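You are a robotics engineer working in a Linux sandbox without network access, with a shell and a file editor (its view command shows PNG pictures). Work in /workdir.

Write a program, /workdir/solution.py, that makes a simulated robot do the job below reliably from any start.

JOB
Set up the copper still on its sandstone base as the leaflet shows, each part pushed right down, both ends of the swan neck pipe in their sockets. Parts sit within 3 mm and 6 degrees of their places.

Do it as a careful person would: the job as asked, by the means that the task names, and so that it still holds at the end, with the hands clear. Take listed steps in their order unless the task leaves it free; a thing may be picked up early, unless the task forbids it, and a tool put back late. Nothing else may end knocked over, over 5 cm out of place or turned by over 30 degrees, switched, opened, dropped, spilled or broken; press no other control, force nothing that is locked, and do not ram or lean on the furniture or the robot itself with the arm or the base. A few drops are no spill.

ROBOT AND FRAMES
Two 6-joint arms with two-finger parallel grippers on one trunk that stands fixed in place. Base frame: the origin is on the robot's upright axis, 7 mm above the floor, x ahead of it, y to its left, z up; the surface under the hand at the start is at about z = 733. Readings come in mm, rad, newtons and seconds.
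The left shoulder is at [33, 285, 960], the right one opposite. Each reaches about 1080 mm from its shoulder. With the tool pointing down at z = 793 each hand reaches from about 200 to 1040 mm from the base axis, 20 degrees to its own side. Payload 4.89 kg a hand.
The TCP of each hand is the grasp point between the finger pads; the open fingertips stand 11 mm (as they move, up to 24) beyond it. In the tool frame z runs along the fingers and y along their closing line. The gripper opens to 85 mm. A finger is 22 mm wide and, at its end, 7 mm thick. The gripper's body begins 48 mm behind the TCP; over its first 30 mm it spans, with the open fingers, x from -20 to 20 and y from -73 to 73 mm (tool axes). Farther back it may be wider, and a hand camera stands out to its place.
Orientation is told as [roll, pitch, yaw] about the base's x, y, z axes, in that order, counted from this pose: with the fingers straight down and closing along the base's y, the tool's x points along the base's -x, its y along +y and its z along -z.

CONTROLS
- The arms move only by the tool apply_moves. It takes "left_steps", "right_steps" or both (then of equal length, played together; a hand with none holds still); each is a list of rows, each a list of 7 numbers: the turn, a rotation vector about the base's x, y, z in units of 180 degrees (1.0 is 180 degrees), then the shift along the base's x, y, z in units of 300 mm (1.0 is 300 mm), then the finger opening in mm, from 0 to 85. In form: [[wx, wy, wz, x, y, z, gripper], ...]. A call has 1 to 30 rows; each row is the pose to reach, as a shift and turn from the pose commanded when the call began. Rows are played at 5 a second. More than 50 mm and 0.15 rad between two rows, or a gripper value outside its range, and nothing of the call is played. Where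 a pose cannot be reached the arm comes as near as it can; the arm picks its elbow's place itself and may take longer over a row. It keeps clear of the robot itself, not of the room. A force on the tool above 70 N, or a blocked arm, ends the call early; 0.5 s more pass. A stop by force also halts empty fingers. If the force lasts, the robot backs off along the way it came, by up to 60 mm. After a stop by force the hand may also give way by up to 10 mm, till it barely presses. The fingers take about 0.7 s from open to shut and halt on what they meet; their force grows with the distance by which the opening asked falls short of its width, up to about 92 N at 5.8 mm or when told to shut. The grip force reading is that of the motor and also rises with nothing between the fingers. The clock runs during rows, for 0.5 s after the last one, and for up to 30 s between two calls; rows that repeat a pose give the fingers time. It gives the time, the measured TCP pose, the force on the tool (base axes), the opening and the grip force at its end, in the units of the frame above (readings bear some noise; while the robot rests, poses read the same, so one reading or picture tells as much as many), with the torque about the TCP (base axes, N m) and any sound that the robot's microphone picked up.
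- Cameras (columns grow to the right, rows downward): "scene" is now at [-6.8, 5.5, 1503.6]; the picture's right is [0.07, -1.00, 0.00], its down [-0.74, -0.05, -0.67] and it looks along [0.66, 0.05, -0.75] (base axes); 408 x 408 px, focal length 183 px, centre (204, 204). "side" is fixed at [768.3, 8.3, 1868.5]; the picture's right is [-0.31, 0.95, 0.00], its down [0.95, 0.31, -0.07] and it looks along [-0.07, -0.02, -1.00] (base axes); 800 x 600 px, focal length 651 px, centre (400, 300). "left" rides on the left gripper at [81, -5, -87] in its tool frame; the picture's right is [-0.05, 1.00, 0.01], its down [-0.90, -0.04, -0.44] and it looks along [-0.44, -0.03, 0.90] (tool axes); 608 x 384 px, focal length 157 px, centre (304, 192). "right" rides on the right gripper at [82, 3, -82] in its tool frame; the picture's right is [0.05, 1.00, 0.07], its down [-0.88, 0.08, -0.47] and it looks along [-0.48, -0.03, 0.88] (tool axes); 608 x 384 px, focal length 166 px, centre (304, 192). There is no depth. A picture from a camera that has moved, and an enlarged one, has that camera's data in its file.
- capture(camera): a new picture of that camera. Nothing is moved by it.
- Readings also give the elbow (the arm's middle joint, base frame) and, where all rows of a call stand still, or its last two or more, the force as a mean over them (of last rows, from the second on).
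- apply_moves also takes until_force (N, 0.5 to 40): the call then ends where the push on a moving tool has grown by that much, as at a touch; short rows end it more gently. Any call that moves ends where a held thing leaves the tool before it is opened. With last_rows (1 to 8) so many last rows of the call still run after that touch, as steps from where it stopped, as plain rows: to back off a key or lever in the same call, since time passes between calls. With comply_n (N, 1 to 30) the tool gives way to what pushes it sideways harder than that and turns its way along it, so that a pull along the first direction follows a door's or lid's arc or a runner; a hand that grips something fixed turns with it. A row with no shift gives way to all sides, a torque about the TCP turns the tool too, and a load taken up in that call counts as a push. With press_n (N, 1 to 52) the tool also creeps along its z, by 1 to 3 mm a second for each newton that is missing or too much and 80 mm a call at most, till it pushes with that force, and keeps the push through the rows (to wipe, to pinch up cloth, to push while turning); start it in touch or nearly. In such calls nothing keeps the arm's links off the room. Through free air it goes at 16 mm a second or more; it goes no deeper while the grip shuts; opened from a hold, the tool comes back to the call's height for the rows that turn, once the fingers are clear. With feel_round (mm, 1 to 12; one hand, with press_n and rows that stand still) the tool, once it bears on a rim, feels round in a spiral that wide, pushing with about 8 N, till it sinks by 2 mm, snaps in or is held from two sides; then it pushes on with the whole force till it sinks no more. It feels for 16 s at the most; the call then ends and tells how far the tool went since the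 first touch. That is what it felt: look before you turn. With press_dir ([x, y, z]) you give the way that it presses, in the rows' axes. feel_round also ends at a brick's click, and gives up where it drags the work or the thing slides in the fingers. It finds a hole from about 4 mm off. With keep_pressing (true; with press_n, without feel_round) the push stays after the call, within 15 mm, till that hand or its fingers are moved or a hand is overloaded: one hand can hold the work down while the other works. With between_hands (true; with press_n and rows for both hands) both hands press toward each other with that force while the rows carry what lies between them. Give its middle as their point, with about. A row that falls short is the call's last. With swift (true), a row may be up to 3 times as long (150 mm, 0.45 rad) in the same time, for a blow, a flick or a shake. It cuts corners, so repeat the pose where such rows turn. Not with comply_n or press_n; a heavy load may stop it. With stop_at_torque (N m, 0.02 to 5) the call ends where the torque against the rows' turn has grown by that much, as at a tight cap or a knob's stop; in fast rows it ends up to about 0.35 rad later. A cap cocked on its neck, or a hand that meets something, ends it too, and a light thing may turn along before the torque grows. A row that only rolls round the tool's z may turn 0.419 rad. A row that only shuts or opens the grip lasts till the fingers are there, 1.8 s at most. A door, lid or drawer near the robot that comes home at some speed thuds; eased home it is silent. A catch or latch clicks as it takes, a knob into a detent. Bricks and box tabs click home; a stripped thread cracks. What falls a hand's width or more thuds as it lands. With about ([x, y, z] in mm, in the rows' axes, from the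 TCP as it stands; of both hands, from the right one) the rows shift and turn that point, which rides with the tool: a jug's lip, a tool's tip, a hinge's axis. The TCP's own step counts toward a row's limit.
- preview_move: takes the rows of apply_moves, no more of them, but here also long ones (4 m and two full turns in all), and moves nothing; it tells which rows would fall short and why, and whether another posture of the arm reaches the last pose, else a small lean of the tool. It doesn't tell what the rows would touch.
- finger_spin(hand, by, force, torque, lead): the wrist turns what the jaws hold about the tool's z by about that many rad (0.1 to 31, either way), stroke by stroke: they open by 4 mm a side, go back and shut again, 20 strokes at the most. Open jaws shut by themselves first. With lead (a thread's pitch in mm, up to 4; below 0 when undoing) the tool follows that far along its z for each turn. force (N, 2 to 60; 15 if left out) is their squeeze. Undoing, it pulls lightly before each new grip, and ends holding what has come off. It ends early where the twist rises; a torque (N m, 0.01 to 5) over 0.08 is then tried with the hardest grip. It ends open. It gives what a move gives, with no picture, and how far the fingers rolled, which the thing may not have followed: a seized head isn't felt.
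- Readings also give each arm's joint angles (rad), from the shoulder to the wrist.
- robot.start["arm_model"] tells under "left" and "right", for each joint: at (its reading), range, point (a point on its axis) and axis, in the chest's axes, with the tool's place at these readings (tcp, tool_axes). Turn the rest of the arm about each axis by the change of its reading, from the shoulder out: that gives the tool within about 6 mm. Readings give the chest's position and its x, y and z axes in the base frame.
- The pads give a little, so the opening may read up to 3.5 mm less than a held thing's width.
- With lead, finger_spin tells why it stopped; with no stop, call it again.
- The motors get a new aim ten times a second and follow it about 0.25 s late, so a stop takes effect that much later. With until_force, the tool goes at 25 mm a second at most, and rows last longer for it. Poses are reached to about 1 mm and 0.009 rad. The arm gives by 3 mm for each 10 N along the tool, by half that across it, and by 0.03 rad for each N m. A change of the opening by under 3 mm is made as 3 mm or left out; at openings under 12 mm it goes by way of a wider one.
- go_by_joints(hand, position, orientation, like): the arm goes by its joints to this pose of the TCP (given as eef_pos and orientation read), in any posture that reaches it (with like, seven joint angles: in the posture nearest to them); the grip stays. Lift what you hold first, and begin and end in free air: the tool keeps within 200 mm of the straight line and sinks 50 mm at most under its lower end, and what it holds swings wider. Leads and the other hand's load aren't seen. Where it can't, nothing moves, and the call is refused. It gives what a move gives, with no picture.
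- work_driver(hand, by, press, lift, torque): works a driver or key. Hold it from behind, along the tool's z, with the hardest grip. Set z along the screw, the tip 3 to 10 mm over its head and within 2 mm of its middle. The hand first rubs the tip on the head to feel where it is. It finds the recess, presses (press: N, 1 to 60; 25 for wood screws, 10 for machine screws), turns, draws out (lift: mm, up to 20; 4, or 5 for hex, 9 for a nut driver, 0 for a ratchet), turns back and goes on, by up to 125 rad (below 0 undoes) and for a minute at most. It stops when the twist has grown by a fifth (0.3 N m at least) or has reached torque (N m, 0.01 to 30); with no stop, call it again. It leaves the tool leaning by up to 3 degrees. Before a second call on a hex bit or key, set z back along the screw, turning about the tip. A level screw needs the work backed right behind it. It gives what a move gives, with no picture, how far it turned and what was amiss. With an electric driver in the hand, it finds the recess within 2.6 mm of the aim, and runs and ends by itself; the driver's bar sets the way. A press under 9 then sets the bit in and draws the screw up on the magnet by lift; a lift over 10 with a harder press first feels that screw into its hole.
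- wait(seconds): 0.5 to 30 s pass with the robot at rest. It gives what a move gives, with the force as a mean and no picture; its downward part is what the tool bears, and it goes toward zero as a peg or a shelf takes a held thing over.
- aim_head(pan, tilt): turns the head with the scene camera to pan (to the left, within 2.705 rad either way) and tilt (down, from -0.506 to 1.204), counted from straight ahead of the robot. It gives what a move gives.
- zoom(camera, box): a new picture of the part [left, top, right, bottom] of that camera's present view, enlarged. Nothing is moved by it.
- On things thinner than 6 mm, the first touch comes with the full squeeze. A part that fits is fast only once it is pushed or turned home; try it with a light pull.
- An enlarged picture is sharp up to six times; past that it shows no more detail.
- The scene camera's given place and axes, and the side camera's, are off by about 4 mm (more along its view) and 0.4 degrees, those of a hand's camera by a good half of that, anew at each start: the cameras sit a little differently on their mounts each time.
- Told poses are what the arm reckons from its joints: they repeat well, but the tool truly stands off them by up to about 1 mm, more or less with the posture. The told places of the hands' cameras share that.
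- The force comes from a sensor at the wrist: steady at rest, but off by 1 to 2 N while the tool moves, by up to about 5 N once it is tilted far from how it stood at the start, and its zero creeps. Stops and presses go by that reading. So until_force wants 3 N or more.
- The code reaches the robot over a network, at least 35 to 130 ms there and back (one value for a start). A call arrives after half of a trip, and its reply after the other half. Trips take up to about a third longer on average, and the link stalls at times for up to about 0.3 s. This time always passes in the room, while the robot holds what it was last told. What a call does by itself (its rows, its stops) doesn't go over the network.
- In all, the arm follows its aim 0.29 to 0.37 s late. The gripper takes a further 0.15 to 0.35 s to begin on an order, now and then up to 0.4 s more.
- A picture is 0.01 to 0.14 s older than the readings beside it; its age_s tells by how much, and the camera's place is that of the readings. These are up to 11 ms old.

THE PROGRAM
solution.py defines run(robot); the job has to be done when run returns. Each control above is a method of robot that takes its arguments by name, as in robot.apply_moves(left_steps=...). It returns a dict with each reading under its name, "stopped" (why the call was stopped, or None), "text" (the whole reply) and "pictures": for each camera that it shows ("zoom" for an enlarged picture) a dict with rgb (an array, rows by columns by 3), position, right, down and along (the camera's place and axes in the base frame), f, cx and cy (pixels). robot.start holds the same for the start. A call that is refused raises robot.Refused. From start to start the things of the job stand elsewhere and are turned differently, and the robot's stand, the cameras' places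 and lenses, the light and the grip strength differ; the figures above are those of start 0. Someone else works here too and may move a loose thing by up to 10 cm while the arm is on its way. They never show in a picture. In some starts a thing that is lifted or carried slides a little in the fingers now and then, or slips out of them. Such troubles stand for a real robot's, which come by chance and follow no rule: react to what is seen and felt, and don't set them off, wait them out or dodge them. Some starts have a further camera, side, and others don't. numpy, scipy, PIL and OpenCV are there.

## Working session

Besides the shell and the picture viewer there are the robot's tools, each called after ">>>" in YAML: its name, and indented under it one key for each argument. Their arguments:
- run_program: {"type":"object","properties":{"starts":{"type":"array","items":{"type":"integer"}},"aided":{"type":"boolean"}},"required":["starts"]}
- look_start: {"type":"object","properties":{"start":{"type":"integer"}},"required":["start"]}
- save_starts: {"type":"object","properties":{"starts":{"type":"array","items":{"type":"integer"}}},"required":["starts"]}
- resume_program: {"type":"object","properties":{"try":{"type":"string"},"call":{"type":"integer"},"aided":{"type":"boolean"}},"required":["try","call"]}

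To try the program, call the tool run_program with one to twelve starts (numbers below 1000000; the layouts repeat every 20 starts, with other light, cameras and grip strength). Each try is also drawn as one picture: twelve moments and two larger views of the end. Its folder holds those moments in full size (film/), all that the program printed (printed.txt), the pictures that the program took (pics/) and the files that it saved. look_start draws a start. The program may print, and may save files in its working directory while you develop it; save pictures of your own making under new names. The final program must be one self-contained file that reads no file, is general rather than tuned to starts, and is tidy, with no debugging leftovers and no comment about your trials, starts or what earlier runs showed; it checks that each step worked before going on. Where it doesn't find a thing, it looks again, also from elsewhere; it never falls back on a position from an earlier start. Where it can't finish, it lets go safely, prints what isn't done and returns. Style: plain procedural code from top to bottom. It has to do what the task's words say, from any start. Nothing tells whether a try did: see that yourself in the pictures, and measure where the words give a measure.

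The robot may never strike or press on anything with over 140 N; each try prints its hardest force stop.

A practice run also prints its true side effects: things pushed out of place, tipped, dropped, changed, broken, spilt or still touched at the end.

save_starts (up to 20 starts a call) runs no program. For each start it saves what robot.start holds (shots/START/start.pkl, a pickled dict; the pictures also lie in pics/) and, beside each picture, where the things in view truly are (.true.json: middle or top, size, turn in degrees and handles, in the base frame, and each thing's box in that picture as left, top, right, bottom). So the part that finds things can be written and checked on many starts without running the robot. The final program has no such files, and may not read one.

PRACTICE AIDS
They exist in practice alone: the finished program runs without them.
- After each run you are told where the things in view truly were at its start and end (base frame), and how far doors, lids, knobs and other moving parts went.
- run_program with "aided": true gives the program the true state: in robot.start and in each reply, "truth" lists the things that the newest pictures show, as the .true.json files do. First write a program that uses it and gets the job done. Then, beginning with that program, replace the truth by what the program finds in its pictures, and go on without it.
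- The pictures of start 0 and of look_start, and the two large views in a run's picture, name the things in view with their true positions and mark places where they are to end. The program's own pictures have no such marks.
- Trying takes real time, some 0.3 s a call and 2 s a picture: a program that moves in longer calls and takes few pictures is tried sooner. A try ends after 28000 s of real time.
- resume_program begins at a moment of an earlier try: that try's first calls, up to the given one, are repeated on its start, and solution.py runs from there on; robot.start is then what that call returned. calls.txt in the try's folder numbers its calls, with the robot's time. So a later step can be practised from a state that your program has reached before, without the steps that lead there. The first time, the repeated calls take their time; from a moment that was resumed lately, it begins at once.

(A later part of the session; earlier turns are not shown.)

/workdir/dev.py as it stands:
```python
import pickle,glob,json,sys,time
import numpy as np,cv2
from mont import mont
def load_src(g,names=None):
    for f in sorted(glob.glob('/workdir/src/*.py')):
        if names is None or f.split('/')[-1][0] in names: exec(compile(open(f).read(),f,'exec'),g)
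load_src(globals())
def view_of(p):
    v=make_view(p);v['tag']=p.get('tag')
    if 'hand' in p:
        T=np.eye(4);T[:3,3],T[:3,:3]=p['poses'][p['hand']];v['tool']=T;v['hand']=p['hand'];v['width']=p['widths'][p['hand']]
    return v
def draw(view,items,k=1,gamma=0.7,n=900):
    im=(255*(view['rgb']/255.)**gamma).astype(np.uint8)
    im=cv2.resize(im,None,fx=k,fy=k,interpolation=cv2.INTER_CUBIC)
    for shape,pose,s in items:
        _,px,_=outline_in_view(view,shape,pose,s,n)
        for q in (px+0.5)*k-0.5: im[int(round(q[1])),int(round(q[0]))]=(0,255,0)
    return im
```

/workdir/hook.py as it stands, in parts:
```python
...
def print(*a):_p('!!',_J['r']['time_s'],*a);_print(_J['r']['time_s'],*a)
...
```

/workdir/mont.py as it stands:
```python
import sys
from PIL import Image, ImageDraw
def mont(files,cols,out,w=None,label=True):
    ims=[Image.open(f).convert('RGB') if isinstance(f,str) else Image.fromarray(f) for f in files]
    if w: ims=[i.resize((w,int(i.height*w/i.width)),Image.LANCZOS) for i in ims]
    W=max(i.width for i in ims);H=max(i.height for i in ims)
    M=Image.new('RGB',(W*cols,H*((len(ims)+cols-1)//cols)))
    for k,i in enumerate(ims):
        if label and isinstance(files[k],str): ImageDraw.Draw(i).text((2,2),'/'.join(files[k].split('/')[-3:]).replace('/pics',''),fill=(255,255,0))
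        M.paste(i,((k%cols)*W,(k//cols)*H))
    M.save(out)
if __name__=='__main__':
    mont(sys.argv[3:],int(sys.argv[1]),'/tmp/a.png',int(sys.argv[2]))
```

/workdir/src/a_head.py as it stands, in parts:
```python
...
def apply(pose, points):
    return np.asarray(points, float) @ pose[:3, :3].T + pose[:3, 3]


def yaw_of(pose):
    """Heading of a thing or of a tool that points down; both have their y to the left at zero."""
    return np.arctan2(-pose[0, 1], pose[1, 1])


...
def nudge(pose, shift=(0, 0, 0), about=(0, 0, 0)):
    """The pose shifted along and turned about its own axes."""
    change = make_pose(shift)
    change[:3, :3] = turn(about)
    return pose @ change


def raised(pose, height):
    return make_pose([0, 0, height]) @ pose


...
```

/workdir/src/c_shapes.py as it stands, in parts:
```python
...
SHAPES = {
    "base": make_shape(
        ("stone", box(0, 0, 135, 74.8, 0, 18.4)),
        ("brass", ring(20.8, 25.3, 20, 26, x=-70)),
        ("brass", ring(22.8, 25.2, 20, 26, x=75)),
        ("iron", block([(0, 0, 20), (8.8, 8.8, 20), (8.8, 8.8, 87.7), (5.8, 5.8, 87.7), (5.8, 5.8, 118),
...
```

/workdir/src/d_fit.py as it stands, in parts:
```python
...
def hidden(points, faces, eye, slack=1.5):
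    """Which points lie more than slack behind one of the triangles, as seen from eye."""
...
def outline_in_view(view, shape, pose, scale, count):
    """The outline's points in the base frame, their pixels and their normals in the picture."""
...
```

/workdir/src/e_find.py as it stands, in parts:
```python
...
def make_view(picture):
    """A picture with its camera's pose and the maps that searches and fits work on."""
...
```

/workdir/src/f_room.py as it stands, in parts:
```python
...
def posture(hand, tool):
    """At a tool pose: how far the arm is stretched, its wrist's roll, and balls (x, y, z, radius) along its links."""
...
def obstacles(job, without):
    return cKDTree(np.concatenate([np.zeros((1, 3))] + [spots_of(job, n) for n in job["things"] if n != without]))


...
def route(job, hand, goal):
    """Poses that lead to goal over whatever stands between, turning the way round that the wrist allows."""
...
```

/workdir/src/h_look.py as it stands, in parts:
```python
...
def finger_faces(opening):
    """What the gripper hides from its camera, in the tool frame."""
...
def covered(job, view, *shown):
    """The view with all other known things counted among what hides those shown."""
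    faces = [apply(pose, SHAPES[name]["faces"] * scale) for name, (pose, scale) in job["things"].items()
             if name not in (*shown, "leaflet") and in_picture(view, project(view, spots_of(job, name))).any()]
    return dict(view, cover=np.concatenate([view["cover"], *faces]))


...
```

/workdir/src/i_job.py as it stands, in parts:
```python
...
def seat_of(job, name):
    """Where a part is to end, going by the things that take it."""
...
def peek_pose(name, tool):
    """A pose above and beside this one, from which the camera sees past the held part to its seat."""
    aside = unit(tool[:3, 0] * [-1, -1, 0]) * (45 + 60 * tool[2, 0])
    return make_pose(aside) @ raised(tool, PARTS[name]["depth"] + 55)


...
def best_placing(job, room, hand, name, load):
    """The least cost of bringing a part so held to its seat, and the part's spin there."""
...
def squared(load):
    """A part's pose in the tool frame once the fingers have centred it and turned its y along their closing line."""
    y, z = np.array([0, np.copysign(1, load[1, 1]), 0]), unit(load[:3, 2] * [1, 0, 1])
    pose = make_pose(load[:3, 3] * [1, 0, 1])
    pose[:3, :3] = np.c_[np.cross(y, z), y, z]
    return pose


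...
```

```bash
cd /workdir; cat runs/009_start100/trace.txt | cut -c1-150 | head -150
```

```text
    0 FIND leaflet 0.69 [1051.5  270.6  740. ] 0
    0 FIND leaflet 0.69 [1047.5  271.8  740. ] 0
    0 FIND leaflet 0.79 [1015.8  281.5  740. ] 0
    0 FIND base 0.98 [609.5  55.2 740. ] 0
    0 FIND base 0.97 [610.   55.2 740. ] 0
    0 FIND base 0.88 [606.2  54.9 740. ] 0
    1 refind base 0.80 [-4.4 -4.8 -0. ] 0.996
    2 refind base 0.78 [-0.7  1.6 -0. ] 0.994
    3 refind base 0.77 [ 3.6  6.5 -0. ] 0.996
    4 refind base 0.88 [ 5.5 -5.9  0. ] 0.994
adjust 0.94 [613.9  51.2 733.3] yaw 13.2 len 265.0 [-2.9 -2.3 -2. ]
    5 refind base 0.97 [-1.4 -1.3 -0. ] 1.005
    6 refind base 0.94 [ 0.6  2.7 -0. ] 1.005
    7 refind base 0.97 [-0.1 -0.5 -0. ] 1.005
    8 refind base 0.98 [3.3 0.8 0. ] 1.005
adjust 0.94 [614.4  50.7 733.3] yaw 13.4 len 265.1 [-1.4 -2.2  1.2]
    8 FIND leaflet 0.69 [1059.5  273.4  733.3] 0
    8 FIND leaflet 0.69 [1058.2  273.8  733.3] 0
    8 FIND leaflet 0.79 [1024.8  283.9  733.3] 0
    8 FIND holder 0.89 [ 854.2 -312.9  733.3] 0
    8 FIND pot 0.99 [495.8 312.8 733.3] 0
    8 FIND cooler 0.92 [ 843.5 -124.3  733.3] 0
    8 FIND dome 0.87 [ 754.8 -294.4  733.3] 0
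    8 FIND column 0.98 [839.4 300.9 733.3] 0
    8 FIND burner 0.90 [683.9 319.  733.3] 0
    8 FIND stove 0.99 [ 679.1 -321.1  733.3] 0
    8 FIND bracket 0.86 [ 643.1 -204.2  733.3] 0
    8 FIND flask 0.97 [848.4 128.6 733.3] 0
42.6 GRIP burner left [683.9 319.  765.8] yaw -43 lean -0
    9 refind burner 0.91 [-1.8 -6.1  0. ] 0.998
    9 refind column 0.00
53.4 GRIP burner left [682.1 312.9 765.8] yaw -42 lean -0
    lower 8 False z 765.7 dev [ 0.2 -0.  -0.1] [0.2, 0.0, 0.5]
    10 take burner 0.01 [-2.8  0.2  0. ] 0.999
!! 57.4 Trouble: the burner is not between the fingers.
    11 FIND burner 0.89 [701.6 268.5 733.3] 0
63.7 GRIP burner left [701.6 268.5 765.8] yaw -46 lean -0
    12 refind burner 0.94 [-2.  -6.3  0. ] 0.998
    12 refind column 0.93 [-3.4 -7.4 -0. ] 1.000
69.1 GRIP burner left [699.6 262.2 765.8] yaw -44 lean 0
    lower 8 False z 765.3 dev [ 0.5  0.  -0.5] [0.2, 0.4, 0.4]
    13 take burner 0.88 [0.2 0.2 0. ] 0.998
    14 check_load burner 0.77 [ 0.1 -0.4 -0.7] 0.998
    load change [-0.4 -0.1  0.7] [-0.   0.1 -0. ] w 37.1
    14 refind base 0.97 [-0.2 -0.  -0. ] 1.000
    15 check_load burner 0.85 [-0.2  0.4  0.6] 0.998
    load change [ 0.4  0.  -0.6] [-0.  -0.1  0. ] w 37.1
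    lower 6 True z 785.1 dev [0.2 0.2 0. ] [-0.9, 0.1, 1.6]
    lower 16 True z 785.1 dev [ 0.6 -0.2  0. ] [-0.5, 0.1, 1.3]
    HIGH burner -0.1 87.6
    16 sits burner 0.94 [-0.4  0.2 -0. ] 0.999
91.3 GRIP stove right [ 679.1 -321.1  780.7] yaw 31 lean -0
    17 refind stove 0.88 [-1.9 -4.4  0. ] 0.997
    17 refind holder 0.96 [-3.7 -4.9  0. ] 0.999
    17 refind dome 0.88 [-2.8 -4.1 -0. ] 0.999
    17 refind bracket 0.69 [-2. -5.  0.] 0.998
98.5 GRIP stove right [ 677.2 -325.6  780.7] yaw 31 lean -0
    lower 8 False z 780.7 dev [0.  0.1 0. ] [0.0, 0.3, 0.4]
    18 take stove 0.62 [0.3 0.3 0. ] 0.996
    19 check_load stove 0.81 [ 0.1  0.7 -0.4] 0.996
    load change [-0.7  0.3  0.4] [ 0.  -0.7 -0. ] w 56.8
    19 refind base 0.93 [0.3 0.6 0. ] 1.000
    20 check_load stove 0.73 [-0.1 -0.3  0.4] 0.996
    load change [ 0.4 -0.  -0.3] [-0.   0.5  0. ] w 56.8
    lower 6 True z 800.7 dev [0.4 0.7 0. ] [0.2, 0.5, 0.9]
    lower 16 True z 800.7 dev [0.7 0.9 0. ] [0.1, -0.1, 1.2]
    HIGH stove 0.3 117.5
    21 sits stove 0.70 [-0.  -0.3  0. ] 0.996
121.4 GRIP pot right [495.8 312.8 808.4] yaw 70 lean 0
    22 refind pot 0.90 [ 0.5 -4.9  0. ] 0.999
124.2 GRIP pot right [496.3 307.9 808.4] yaw 66 lean -0
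    lower 8 False z 808.6 dev [0.4 0.7 0.2] [0.0, -0.1, 0.7]
    23 take pot 0.94 [0.2 0.2 0. ] 1.004
    24 check_load pot 0.84 [-0.3 -0.1 -2.9] 1.004
    load change [0.  0.1 0. ] [0.  0.1 0. ] w 47.3
    24 refind base 0.85 [ 0.8 -0.2  0. ] 1.001
    24 check_seat stove 0.86 [-0.5  0.4  0. ] 0.991
    25 check_load pot 0.85 [-0.3 -0.3 -2.6] 1.004
    load change [ 0.2  0.  -0.2] [-0.   0.1  0. ] w 47.3
    lower 6 True z 876.6 dev [0.6 0.2 0. ] [-0.1, -0.1, -1.5]
    lower 16 True z 876.4 dev [0.6 0.4 0. ] [-0.1, -0.2, 1.7]
    HIGH pot -0.8 140.3
    26 sits pot 0.89 [-0.2 -0.4 -0. ] 1.001
144.0 GRIP column left [836.1 293.4 769.1] yaw -45 lean -0
    27 refind column 0.92 [-0.1  0.6  0. ] 1.001
    27 refind flask 0.00
152.8 GRIP column left [836.  294.1 769.1] yaw -44 lean 0
    lower 8 False z 769.3 dev [ 0.3 -0.2  0.2] [0.1, 0.1, 0.2]
    28 take column 0.78 [ 0.5 -0.2 -0. ] 1.005
    29 check_load column 0.77 [ 0.3 -1.1 -3.2] 1.005
    load change [-0.   0.   0.3] [0.  0.2 0. ] w 47.6
    29 refind base 0.88 [-0.8  0.6  0. ] 1.000
    29 check_seat pot 0.87 [0.6 0.4 0. ] 0.991
    30 check_load column 0.78 [-0.2  0.5  0.4] 1.005
    load change [ 0.5 -0.1 -0.4] [0.  0.2 0. ] w 47.6
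    lower 6 True z 901.7 dev [ 0.7 -0.2  0. ] [0.4, 0.0, 1.1]
    lower 16 True z 901.4 dev [ 0.6 -0.4  0. ] [0.5, 0.0, 1.1]
    HIGH column -0.3 170.9
    31 sits column 0.91 [-0.4  0.2  0. ] 1.003
174.6 GRIP dome right [ 752.1 -298.5  760.5] yaw 29 lean -0
    32 refind dome 0.89 [0.1 0.4 0. ] 1.000
    32 refind holder 0.92 [0.3 0.5 0. ] 0.999
    32 refind cooler 0.00
    32 refind bracket 0.72 [-0.1  0.8  0. ] 1.002
181.7 GRIP dome right [ 752.2 -298.1  760.5] yaw 31 lean -0
    lower 8 False z 760.6 dev [-0.  -0.2  0.1] [0.2, 0.1, 0.4]
    33 take dome 0.79 [-0.1 -0.5 -0. ] 1.011
    34 check_load dome 0.75 [0.3 0.7 0.1] 1.011
    load change [-0.8  0.2 -0.1] [-0.  -1.1 -0. ] w 56.8
    34 refind base 0.78 [ 0.2 -1.   0. ] 1.000
    34 check_seat column 0.84 [ 0.3  0.7 -0. ] 1.004
    35 check_load dome 0.76 [-0.2 -0.3  0.7] 1.011
    load change [ 0.4 -0.  -0.7] [-0.  -0.4  0. ] w 56.8
    lower 6 True z 923.8 dev [0.4 0.5 0. ] [-0.5, 0.1, 1.7]
    lower 16 True z 923.6 dev [0.6 0.2 0. ] [-0.3, 0.3, 1.7]
    HIGH dome 0.7 202.3
    36 sits dome 0.88 [-1.  -0.5 -0. ] 1.008
206.0 GRIP flask left [848.4 128.6 772.1] yaw -56 lean 0
    37 refind flask 0.87 [-3.8 -6.3 -0. ] 0.999
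214.2 GRIP flask left [844.5 122.4 772.1] yaw -57 lean -0
    lower 8 False z 772.3 dev [0.4 0.  0.2] [-0.1, 0.2, 0.5]
    38 take flask 0.96 [ 0.5  0.1 -0. ] 1.002
!! 229.7 229.7 STOP stopped in row 2 (left hand): the force on the tool passed its limit at 71 N (the readings are from after the stop); the commanded
229.7 EXTRA {'stops so far': '1, the hardest at 71 N'}
!! 229.7 Trouble: stopped in row 2 (left hand): the force on the tool passed its limit at 71 N (the readings are from after the stop); the commanded p
231.1 EXTRA {'stops so far': '1, the hardest at 71 N'}
232.4 EXTRA {'stops so far': '1, the hardest at 71 N'}
!! 234.6 234.6 STOP stopped in row 4 (left hand): the force on the tool passed its limit at 71 N (the readings are from after the stop); the commanded
234.6 EXTRA {'stops so far': '2, the hardest at 71 N'}
!! 234.6 Trouble: stopped in row 4 (left hand): the force on the tool passed its limit at 71 N (the readings are from after the stop); the commanded p
235.9 EXTRA {'stops so far': '2, the hardest at 71 N'}
237.3 EXTRA {'stops so far': '2, the hardest at 71 N'}
238.9 EXTRA {'stops so far': '2, the hardest at 71 N'}
!! 238.9 Trouble: the left hand fell short.
240.3 EXTRA {'stops so far': '2, the hardest at 71 N'}
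242.6 EXTRA {'stops so far': '2, the hardest at 71 N'}
!! 244.2 244.2 STOP stopped in row 4 (left hand): the force on the tool passed its limit at 78 N (the readings are from after the stop); the commanded
244.2 EXTRA {'stops so far': '3, the hardest at 78 N'}
!! 244.2 Trouble: stopped in row 4 (left hand): the force on the tool passed its limit at 78 N (the readings are from after the stop); the commanded p
245.6 EXTRA {'stops so far': '3, the hardest at 78 N'}
247.9 EXTRA {'stops so far': '3, the hardest at 78 N'}
249.7 EXTRA {'stops so far': '3, the hardest at 78 N'}
!! 249.7 Trouble: the left hand fell short.
!! 249.7 Stopped: the flask won't go in.
253.3 EXTRA {'stops so far': '3, the hardest at 78 N'}
```

```bash
cd /workdir && cat > lg.py <<'E'
from dev import *
np.set_printoptions(precision=2,suppress=True,linewidth=170)
def load(run):
    d=glob.glob(f'/workdir/runs/{run}')[0];return pickle.load(open(d+'/log.pkl','rb'))
def V(e):
    P=e['pose'];v=make_view(dict(rgb=e['rgb'],position=P[:3,3],right=P[:3,0],down=P[:3,1],along=P[:3,2],f=e['f'],cx=e['centre'][0]+.5,cy=e['centre'][1]+.5))
    if 'tool' in e:v['tool']=e['tool'];v['cover']=apply(e['tool'],finger_faces(e['width']))
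    return v
def J(e):
    return {'things':dict(e['things']),'seated':list(e['seated']),'table':e['table'],'scale':e['scale'],'pipe in holder':e.get('holds')!='pipe' and 'pipe' not in e['seated']}
def show(e,outl=True,k=1):
    th=dict(e['things'])
    if e.get('holds'):th[e['holds']]=(e['tool']@e['load'],th[e['holds']][1])
    v=V(e);im=(255*(v['rgb']/255.)**0.7).astype(np.uint8);im=cv2.resize(im,None,fx=k,fy=k,interpolation=cv2.INTER_CUBIC)
    for n in th if outl else []:
        _,px,_=outline_in_view(covered({'things':th},v,n),SHAPES[n],*th[n],500)
        for q in (px+0.5)*k-0.5: im[int(round(q[1])),int(round(q[0]))]=(0,255,0)
    return im
if __name__=='__main__':
    ims=[]
    for a in sys.argv[3:]:
        r,ids=a.split(':');L=load(r)
        ims+=[show(L[int(i.rstrip('n'))],not i.endswith('n')) for i in ids.split(',')]
    mont(ims,int(sys.argv[1]),'/tmp/a.png',int(sys.argv[2]))
E
tail -32 runs/009_start101/trace.txt | cut -c1-120 | head -20; echo; grep -A22 "GRIP dome" runs/009_start106/trace.txt | tail -24| cut -c1-120; grep -E "HIGH|base|lower|check_seat|sits" runs/009_start106/trace.txt | sed -n '12,40p'; echo; grep -A12 "GRIP dome" runs/009_start114/trace.txt | tail -13| cut -c1-120; tail -22 runs/009_start100/calls.txt | head -12
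```

```text
    HIGH stove -0.2 102.5
    21 sits stove 0.83 [-0.5 -0.3  0. ] 0.996
106.2 GRIP pot left [576.8 422.7 817.7] yaw -31 lean 0
    22 refind pot 0.90 [-7. -9.  0.] 0.999
    22 refind flask 0.98 [-0.9 -0.1  0. ] 0.997
113.1 GRIP pot left [569.9 413.7 817.7] yaw -37 lean -0
    lower 8 False z 817.8 dev [0.1 0.2 0.1] [-0.2, -0.4, 0.5]
    23 take pot 0.99 [ 0.1  0.2 -0. ] 1.003
!! 122.4 122.4 STOP stopped in row 5 (left hand): the held thing left the tool; the commanded pose is now the measured o
!! 122.4 Trouble: stopped in row 5 (left hand): the held thing left the tool; the commanded pose is now the measured one
    24 FIND pot 0.66 [515.4 -96.7 744.6] 0
127.9 GRIP pot right [515.4 -96.7 817.7] yaw 71 lean 0
    25 refind pot 0.40 [-3.6 -0.5  0. ] 1.000
    25 FIND pot 0.38 [509.6 -98.1 744.6] 0
!! 133.5 Trouble: the pot is not where it was.
    26 FIND pot 0.63 [515.3 -96.5 744.6] 0
139.7 GRIP pot right [515.3 -96.5 817.7] yaw 61 lean 0
    27 refind pot 0.42 [-4.5 -0.4  0. ] 1.000
    27 FIND pot 0.35 [511.8 -98.7 744.6] 0
!! 145.3 Trouble: the pot is not where it was.

    29 refind bracket 0.83 [ 4.8 -0.2 -0. ] 1.002
152.8 GRIP dome right [1012.2 -305.3  778.6] yaw -151 lean 14
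    lower 8 False z 778.6 dev [-0.1  0.1  0. ] [0.0, -0.1, -0.1]
    30 take dome 0.69 [ 0.2 -0.1 -0. ] 1.014
    31 check_load dome 0.74 [3.  7.2 4.6] 1.014
    load change [ 8.7  0.  -2.5] [-0.  17.7  0. ] w 62.1
    31 refind base 0.75 [-0.9 -0.   0. ] 1.000
    31 check_seat column 1.00 [-0.1 -0.1 -0. ] 1.009
    32 check_load dome 0.64 [0.7 1.4 0.5] 1.014
    load change [ 0.5  0.1 -0.2] [-0.   0.5  0. ] w 62.1
    lower 6 True z 962.7 dev [0.7 0.6 0. ] [-0.5, 0.4, 0.4]
    lower 16 True z 962.4 dev [ 0.6 -0.   0. ] [-0.6, 1.1, 0.5]
    lower 30 True z 961.9 dev [0.6 0.7 0. ] [-0.2, 0.0, 0.6]
    HIGH dome 8.6 172.5
!! 172.5 Trouble: the dome stops 9 mm short of its seat.
    33 check_load dome 0.74 [ 0.5  0.8 -0.1] 1.014
    load change [0.9 0.1 0. ] [0.  2.9 0. ] w 62.1
    33 refind base 0.75 [ 0.4  0.3 -0. ] 0.999
    33 check_seat column 0.88 [-0.8 -1.8  0. ] 1.008
    34 check_load dome 0.66 [0.1 0.6 0.4] 1.014
    load change [ 0.1 -0.1 -0.4] [-0.  -0.9  0. ] w 62.1
    lower 6 True z 962.8 dev [0.8 0.7 0. ] [0.3, 0.0, 0.5]
    lower 16 True z 962.6 dev [0.7 1.1 0. ] [-0.4, 0.7, 0.6]
    lower 30 True z 962.6 dev [0.7 0.3 0. ] [-0.5, 0.9, 1.8]
    9 refind base 1.00 [-0.2 -0.8  0. ] 0.999
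    lower 8 False z 782.7 dev [0.5 0.  0.1] [0.3, 0.1, 0.2]
    11 refind base 0.97 [ 0.4  0.7 -0. ] 1.002
    lower 6 True z 804.5 dev [ 0.  -0.3  0. ] [0.4, -0.2, 1.2]
    lower 16 True z 804.5 dev [-0.2 -0.   0. ] [-0.3, -0.1, 1.6]
    HIGH burner 0.2 64.6
    13 sits burner 0.89 [ 0.   0.2 -0. ] 1.001
    lower 8 False z 798.6 dev [ 0.1 -0.1  0.3] [0.1, 0.2, -0.1]
    16 refind base 0.90 [ 0.4  0.1 -0. ] 1.000
    lower 6 True z 819.7 dev [-0.2  0.2  0. ] [0.3, -0.2, -1.4]
    lower 16 True z 819.8 dev [0.2 0.4 0. ] [0.2, 0.1, -1.2]
    HIGH stove -0.0 87.8
    18 sits stove 0.73 [-0.6 -0.4 -0. ] 0.998
    lower 8 False z 828.2 dev [-0.1  0.1 -0.5] [0.1, -0.4, 0.8]
    21 refind base 0.89 [ 0.4  0.9 -0. ] 1.000
    21 check_seat stove 0.87 [-0.6 -0.3  0. ] 0.998
    lower 6 True z 902.7 dev [ 0.2 -0.3  0. ] [-0.2, 0.2, -1.7]
    lower 16 True z 902.7 dev [ 0.4 -0.2  0. ] [-0.4, -0.7, 1.2]
    HIGH pot -0.0 111.3
    23 sits pot 0.88 [-0.   0.1  0. ] 1.001
    lower 8 False z 785.9 dev [-0.1  0.1 -0.1] [-0.4, -0.4, -0.5]
    26 refind base 0.79 [ 0.7 -0.5  0. ] 1.000
    26 check_seat pot 0.85 [-0.1  0.4  0. ] 0.994
    lower 6 True z 929.6 dev [-0.1 -0.1  0. ] [-0.7, -0.4, 0.6]
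    lower 16 True z 929.6 dev [-0.2 -0.1  0. ] [-0.5, -0.1, 0.8]
    HIGH column -0.4 139.2
    28 sits column 0.91 [-0.1 -0.1 -0. ] 1.002
    lower 8 False z 778.6 dev [-0.1  0.1  0. ] [0.0, -0.1, -0.1]
    31 refind base 0.75 [-0.9 -0.   0. ] 1.000

151.6 GRIP dome left [903.7 -77.1 769.2] yaw -179 lean 29
    lower 8 False z 768.9 dev [-0.2 -0.4 -0.3] [0.0, -0.9, -0.8]
    30 take dome 0.82 [-0. -0.  0.] 1.009
    31 check_load dome 0.82 [0.3 0.1 0. ] 1.009
    load change [0.3 0.1 0.1] [-0.1  0.1 -0. ] w 54.1
    31 refind base 0.50 [14.3  5.  -0. ] 1.000
    32 check_load dome 0.89 [ 0.7  0.3 -0.5] 1.009
    load change [-0.2  0.1  0.3] [-0.  0. -0.] w 54.1
    32 refind base 0.47 [10.9  4.   0. ] 1.000
    32 FIND base 0.54 [768.6 211.6 739. ] 0
!! 163.0 Trouble: the base is not where it was.
    33 check_load dome 0.83 [-0.  -0.   0.4] 1.009
    load change [ 0.2  0.  -0.3] [-0.  -0.1 -0. ] w 54.1
132 214.2 s apply_moves
133 214.3 s zoom
134 215.9 s apply_moves
135 219.1 s apply_moves
136 219.2 s zoom
137 221.2 s apply_moves
138 222.6 s apply_moves
139 228.1 s apply_moves
140 229.7 s apply_moves
141 231.1 s apply_moves
142 232.4 s apply_moves
143 234.6 s apply_moves
```

View /workdir/runs/009_start100/film.png

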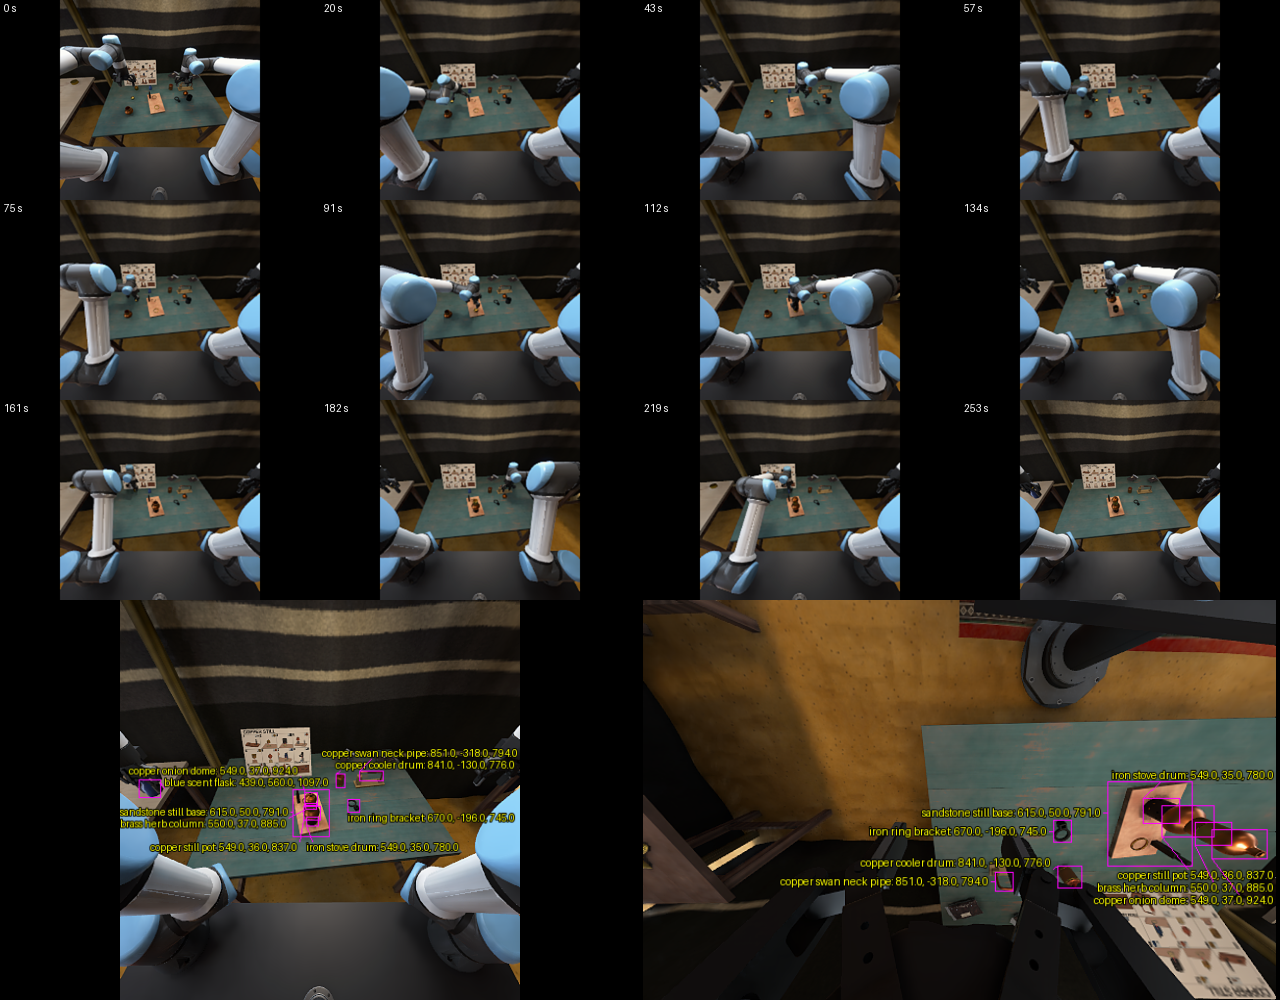

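```bash
cd /workdir && python3 - <<'E'
from lg import *
L=load('009_start100');e=L[38];job=J(e)
h=dict(name='left',side=1,aim=raised(e['tool'],24),holds='flask',width=40,opening=0,load=squared(np.linalg.inv(e['tool'])@e['things']['flask'][0]))
c,sp=best_placing(job,obstacles(job,'flask'),h,'flask',h['load']);goal=nudge(seat_of(job,'flask'),about=[0,0,sp])@np.linalg.inv(h['load'])
print(c,np.degrees(sp))
for k,p in enumerate(route(job,h,peek_pose('flask',goal))):print(k,p[:3,3].round(),round(np.degrees(yaw_of(p))),[round(x,2) for x in posture(h,p)[:2]])
E
tail -15 runs/009_start100/calls.txt | tr '\n' ';'; python3 lg.py 3 600 009_start101:24n,25n 009_start106:30,31,32 009_start114:31
```

```text
3.5216827896035943 90.0
0 [845. 122. 814.] -56 [np.float64(734.33), np.float64(-0.78)]
1 [837. 122. 814.] -49 [np.float64(726.66), np.float64(-0.64)]
2 [828. 121. 814.] -41 [np.float64(719.0), np.float64(-0.5)]
3 [820. 121. 814.] -33 [np.float64(711.37), np.float64(-0.36)]
4 [811. 120. 814.] -25 [np.float64(703.76), np.float64(-0.21)]
5 [803. 120. 814.] -17 [np.float64(696.16), np.float64(-0.07)]
6 [794. 119. 816.] -9 [np.float64(688.85), np.float64(0.07)]
7 [786. 119. 819.] -1 [np.float64(681.7), np.float64(0.21)]
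8 [777. 118. 822.] 7 [np.float64(674.58), np.float64(0.36)]
9 [769. 118. 825.] 15 [np.float64(667.5), np.float64(0.5)]
10 [761. 117. 827.] 23 [np.float64(660.45), np.float64(0.64)]
11 [752. 116. 830.] 31 [np.float64(653.44), np.float64(0.78)]
12 [744. 116. 848.] 39 [np.float64(649.3), np.float64(0.93)]
13 [739. 116. 880.] 43 [np.float64(652.65), np.float64(1.0)]
14 [735. 115. 911.] 47 [np.float64(657.51), np.float64(1.07)]
15 [727. 115. 914.] 55 [np.float64(651.13), np.float64(1.21)]
16 [718. 114. 917.] 63 [np.float64(644.81), np.float64(1.36)]
17 [710. 114. 919.] 71 [np.float64(638.54), np.float64(1.5)]
18 [701. 113. 922.] 79 [np.float64(632.33), np.float64(1.64)]
19 [693. 113. 925.] 87 [np.float64(626.17), np.float64(1.79)]
20 [684. 112. 928.] 95 [np.float64(620.08), np.float64(1.93)]
21 [676. 112. 928.] 103 [np.float64(613.08), np.float64(2.07)]
22 [676. 112. 890.] 103 [np.float64(601.27), np.float64(2.07)]
23 [676. 112. 853.] 103 [np.float64(591.6), np.float64(2.07)]
139 228.1 s apply_moves;140 229.7 s apply_moves;141 231.1 s apply_moves;142 232.4 s apply_moves;143 234.6 s apply_moves;144 235.9 s apply_moves;145 237.3 s apply_moves;146 238.9 s apply_moves;147 240.3 s apply_moves;148 242.6 s apply_moves;149 244.2 s apply_moves;150 245.6 s apply_moves;151 247.9 s apply_moves;152 249.7 s apply_moves;153 253.3 s apply_moves;
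```

View /tmp/a.png

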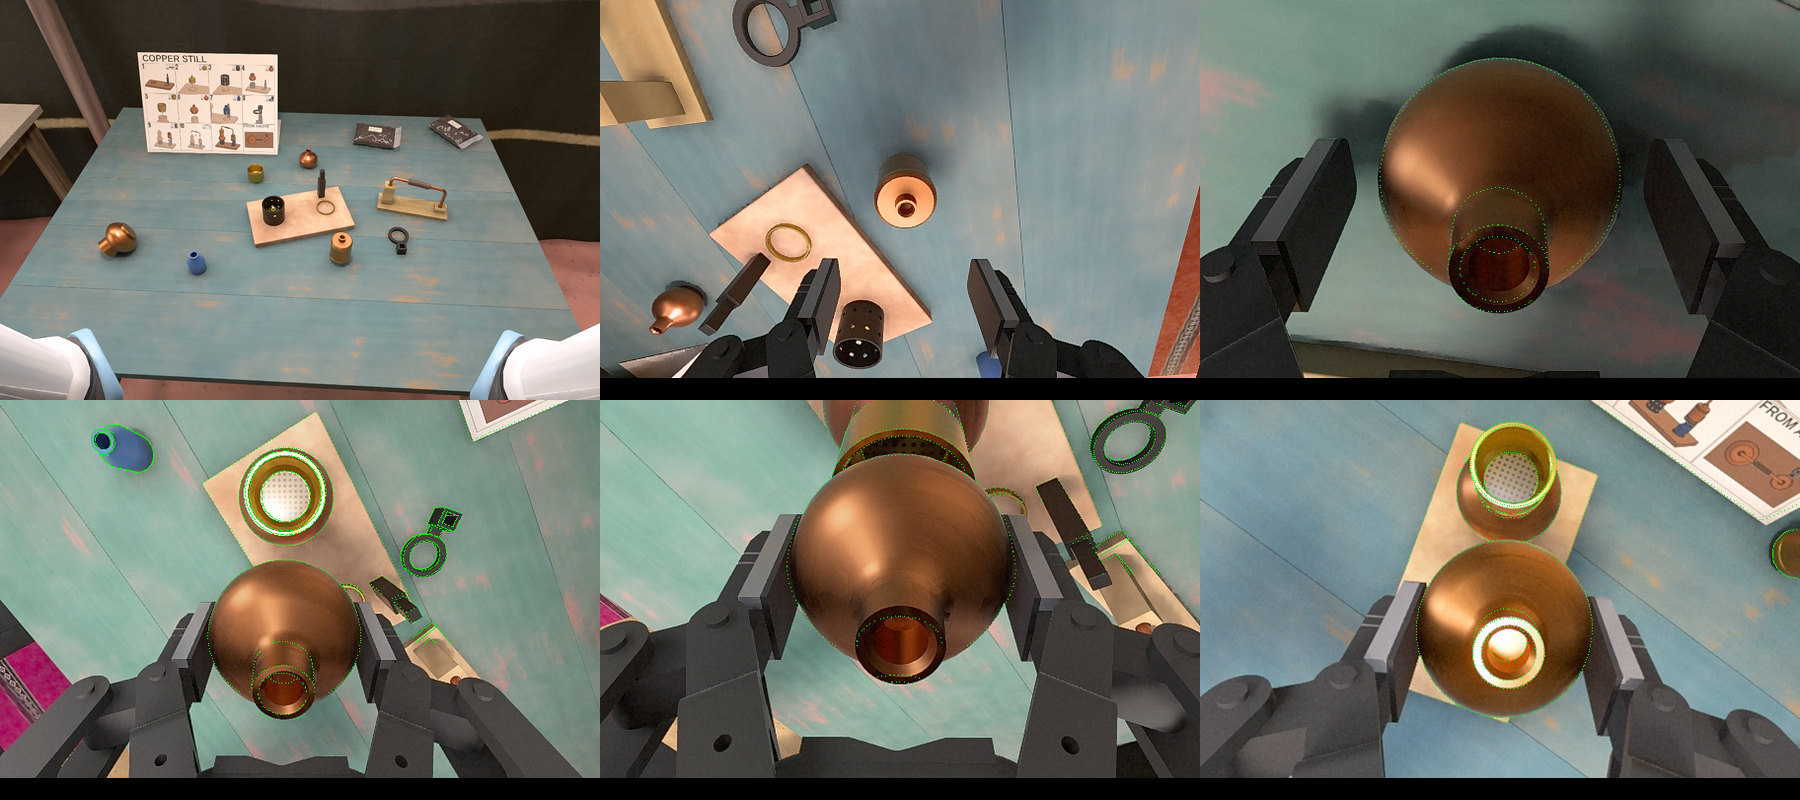

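```bash
cd /workdir && python3 - <<'E'
from lg import *
L=load('009_start106')
ims=[show(L[i],True,1.5) for i in (30,31,32,34)]
for i in (31,32,33,34):print(L[i]['load'])
mont(ims,2,'/tmp/a.png',900)
E
```

```text
[[ 0.97  0.    0.25 -5.02]
 [ 0.   -1.    0.    0.  ]
 [ 0.25  0.   -0.97 28.87]
 [ 0.    0.    0.    1.  ]]
[[ 1.    0.   -0.06  3.72]
 [ 0.   -1.   -0.    0.02]
 [-0.06  0.   -1.   26.33]
 [ 0.    0.    0.    1.  ]]
[[ 1.    0.   -0.07  4.18]
 [ 0.   -1.   -0.    0.08]
 [-0.07  0.   -1.   26.15]
 [ 0.    0.    0.    1.  ]]
[[ 0.99  0.   -0.12  5.08]
 [ 0.   -1.   -0.    0.21]
 [-0.12  0.   -0.99 26.17]
 [ 0.    0.    0.    1.  ]]
```

View /tmp/a.png

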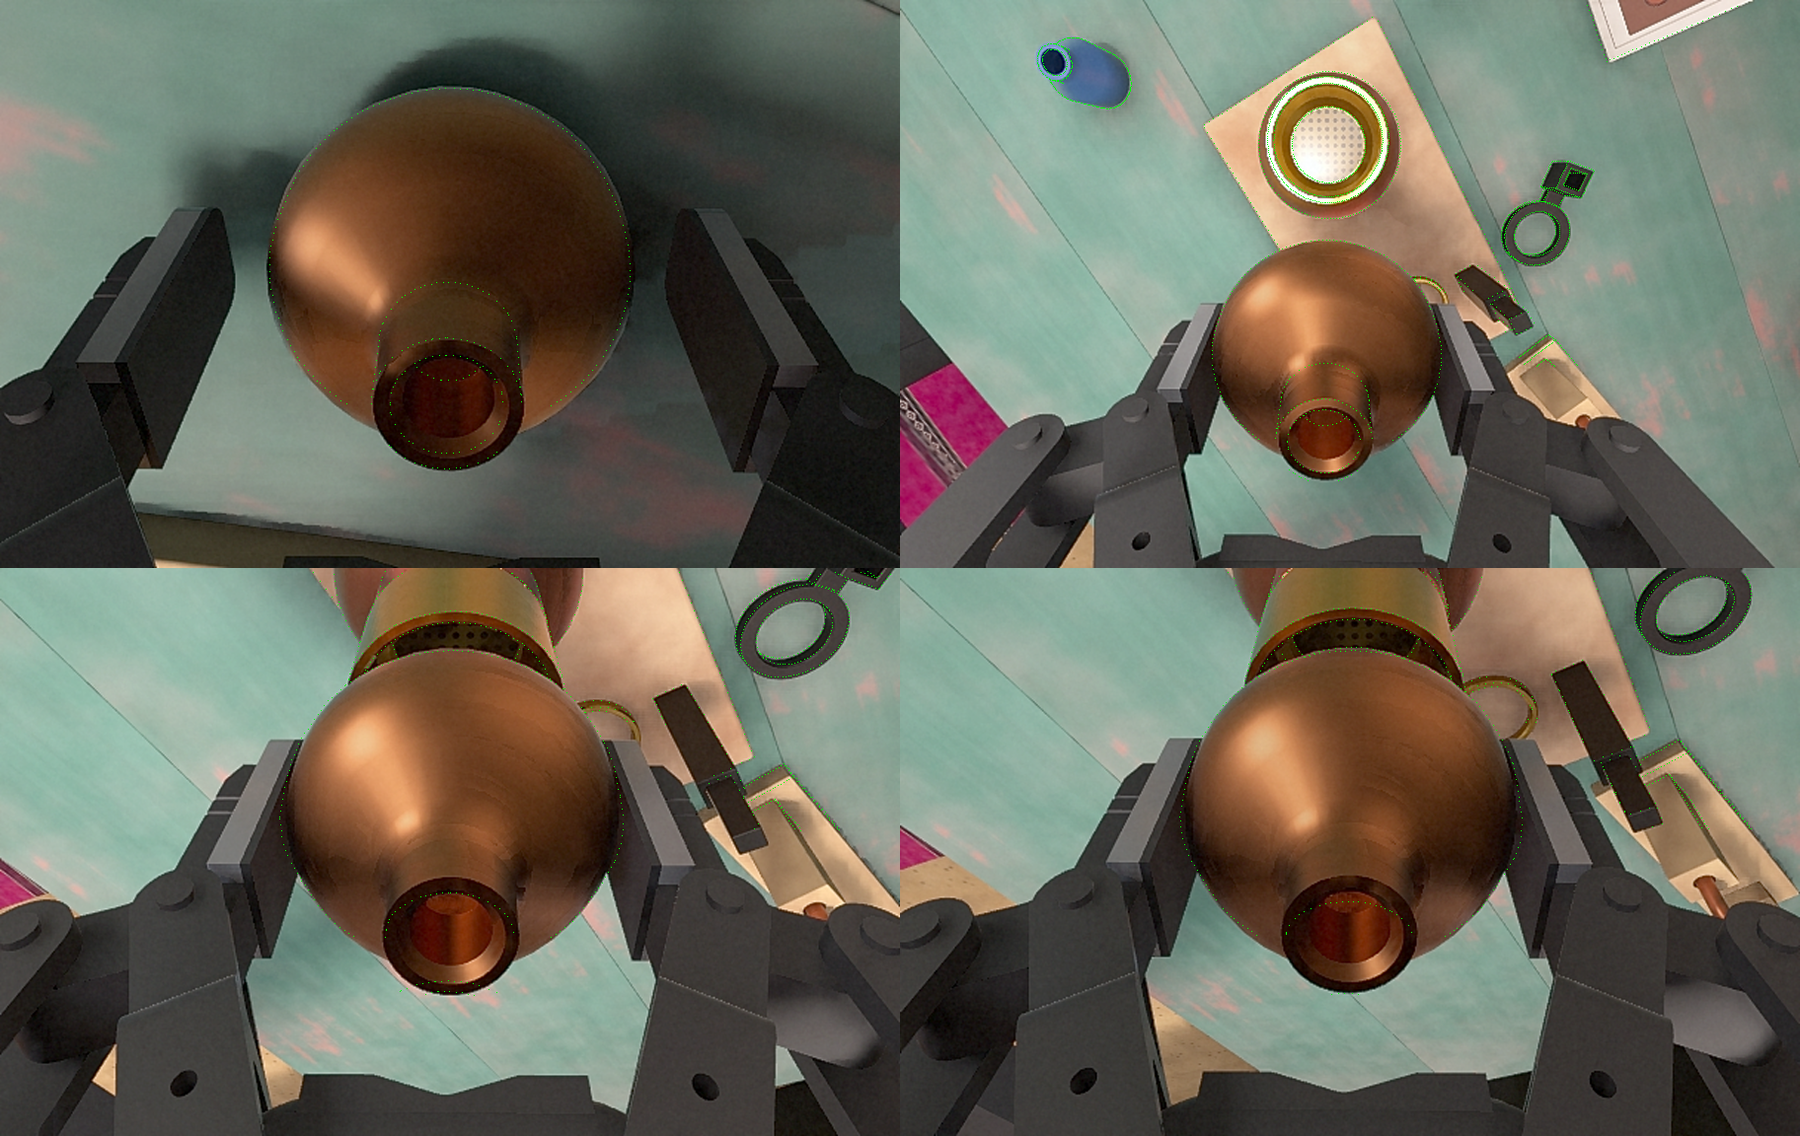

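```bash
cd /workdir && python3 - <<'E'
from lg import *
for r in ('009_start100','009_start106','009_start114'):
    L=load(r)
    for i,e in enumerate(L[:-1]):
        if e['tag']=='install':
            n=e['part'];B=e['things']['base'][0];s=e['scale'];nom=apply(B,[-70*s,0,0])[:2]
            print(r[-3:],n,e['hand'][0],'yaw',round(np.degrees(yaw_of(e['tool']))),'aim',seat_of(J(e),n)[:2,3]-nom,'released',e['things'][n][0][:2,3]-nom,'seen',L[i+1]['things'][n][0][:2,3]-nom,'base',B[:2,3])
ims=[]
for r,i in (('009_start106',30),('009_start100',15),('009_start100',3),('009_start114',32)):
    e=load(r)[i];v=V(e);im=show(e,False);m=np.zeros(im.shape[:2],np.uint8)
    g=np.stack(np.meshgrid(np.arange(608),np.arange(384)),-1).reshape(-1,2)
    X=apply(v['pose'],np.c_[(g-v['centre'])/v['f'],np.ones(len(g))]*500)
    m=hidden(X,v['cover'],v['pose'][:3,3]).reshape(384,608).astype(np.uint8)
    im[cv2.morphologyEx(m,cv2.MORPH_GRADIENT,np.ones((2,2)))>0]=(255,0,255);ims.append(im)
    if i==30:
        M=np.linalg.inv(e['tool'])@v['pose'];d=M[:3,:3]@np.r_[(np.array([230,376])-v['centre'])/v['f'],1];print('palm',M[:3,3]+d*(-48-M[2,3])/d[2],M[:3,3]+d*(20-M[0,3])/d[0])
mont(ims,2,'/tmp/a.png',700)
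E
```

```text
100 burner l yaw -62 aim [0. 0.] released [ 0.43 -0.19] seen [0.08 0.04] base [614.22  50.73]
100 stove r yaw 59 aim [0. 0.] released [0.61 0.74] seen [0.57 0.48] base [614.47  51.29]
100 pot r yaw 43 aim [0.05 0.88] released [0.61 1.41] seen [0.38 0.99] base [615.24  51.12]
100 column l yaw -77 aim [0.99 1.35] released [1.61 1.31] seen [1.23 1.48] base [614.48  51.75]
100 dome r yaw 58 aim [1.51 2.16] released [2.2  2.63] seen [1.19 2.13] base [614.64  50.74]
106 burner r yaw -53 aim [0. 0.] released [-0.09 -0.16] seen [-0.08 -0.  ] base [783.32 -87.78]
106 stove r yaw -68 aim [0. 0.] released [0.39 0.35] seen [-0.17 -0.1 ] base [783.75 -87.63]
106 pot r yaw -67 aim [-0.75 -0.38] released [-0.4  -0.79] seen [-0.43 -0.67] base [784.17 -86.72]
106 column l yaw -143 aim [-0.54 -0.24] released [-0.8  -0.17] seen [-0.86 -0.25] base [784.87 -87.2 ]
114 burner l yaw -39 aim [0. 0.] released [ 0.59 -0.31] seen [ 0.26 -0.11] base [745.29 203.58]
114 stove l yaw -99 aim [0. 0.] released [ 0.89 -0.54] seen [ 0.64 -0.2 ] base [745.37 203.75]
114 pot l yaw -99 aim [-0.71  0.03] released [0.15 0.63] seen [0.21 1.79] base [746.52 203.4 ]
114 column l yaw -99 aim [-0.12  1.39] released [-0.27  1.56] seen [-0.08  1.67] base [746.83 203.63]
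palm [  8.85  -9.89 -48.  ] [ 20.    -8.01 -54.02]
```

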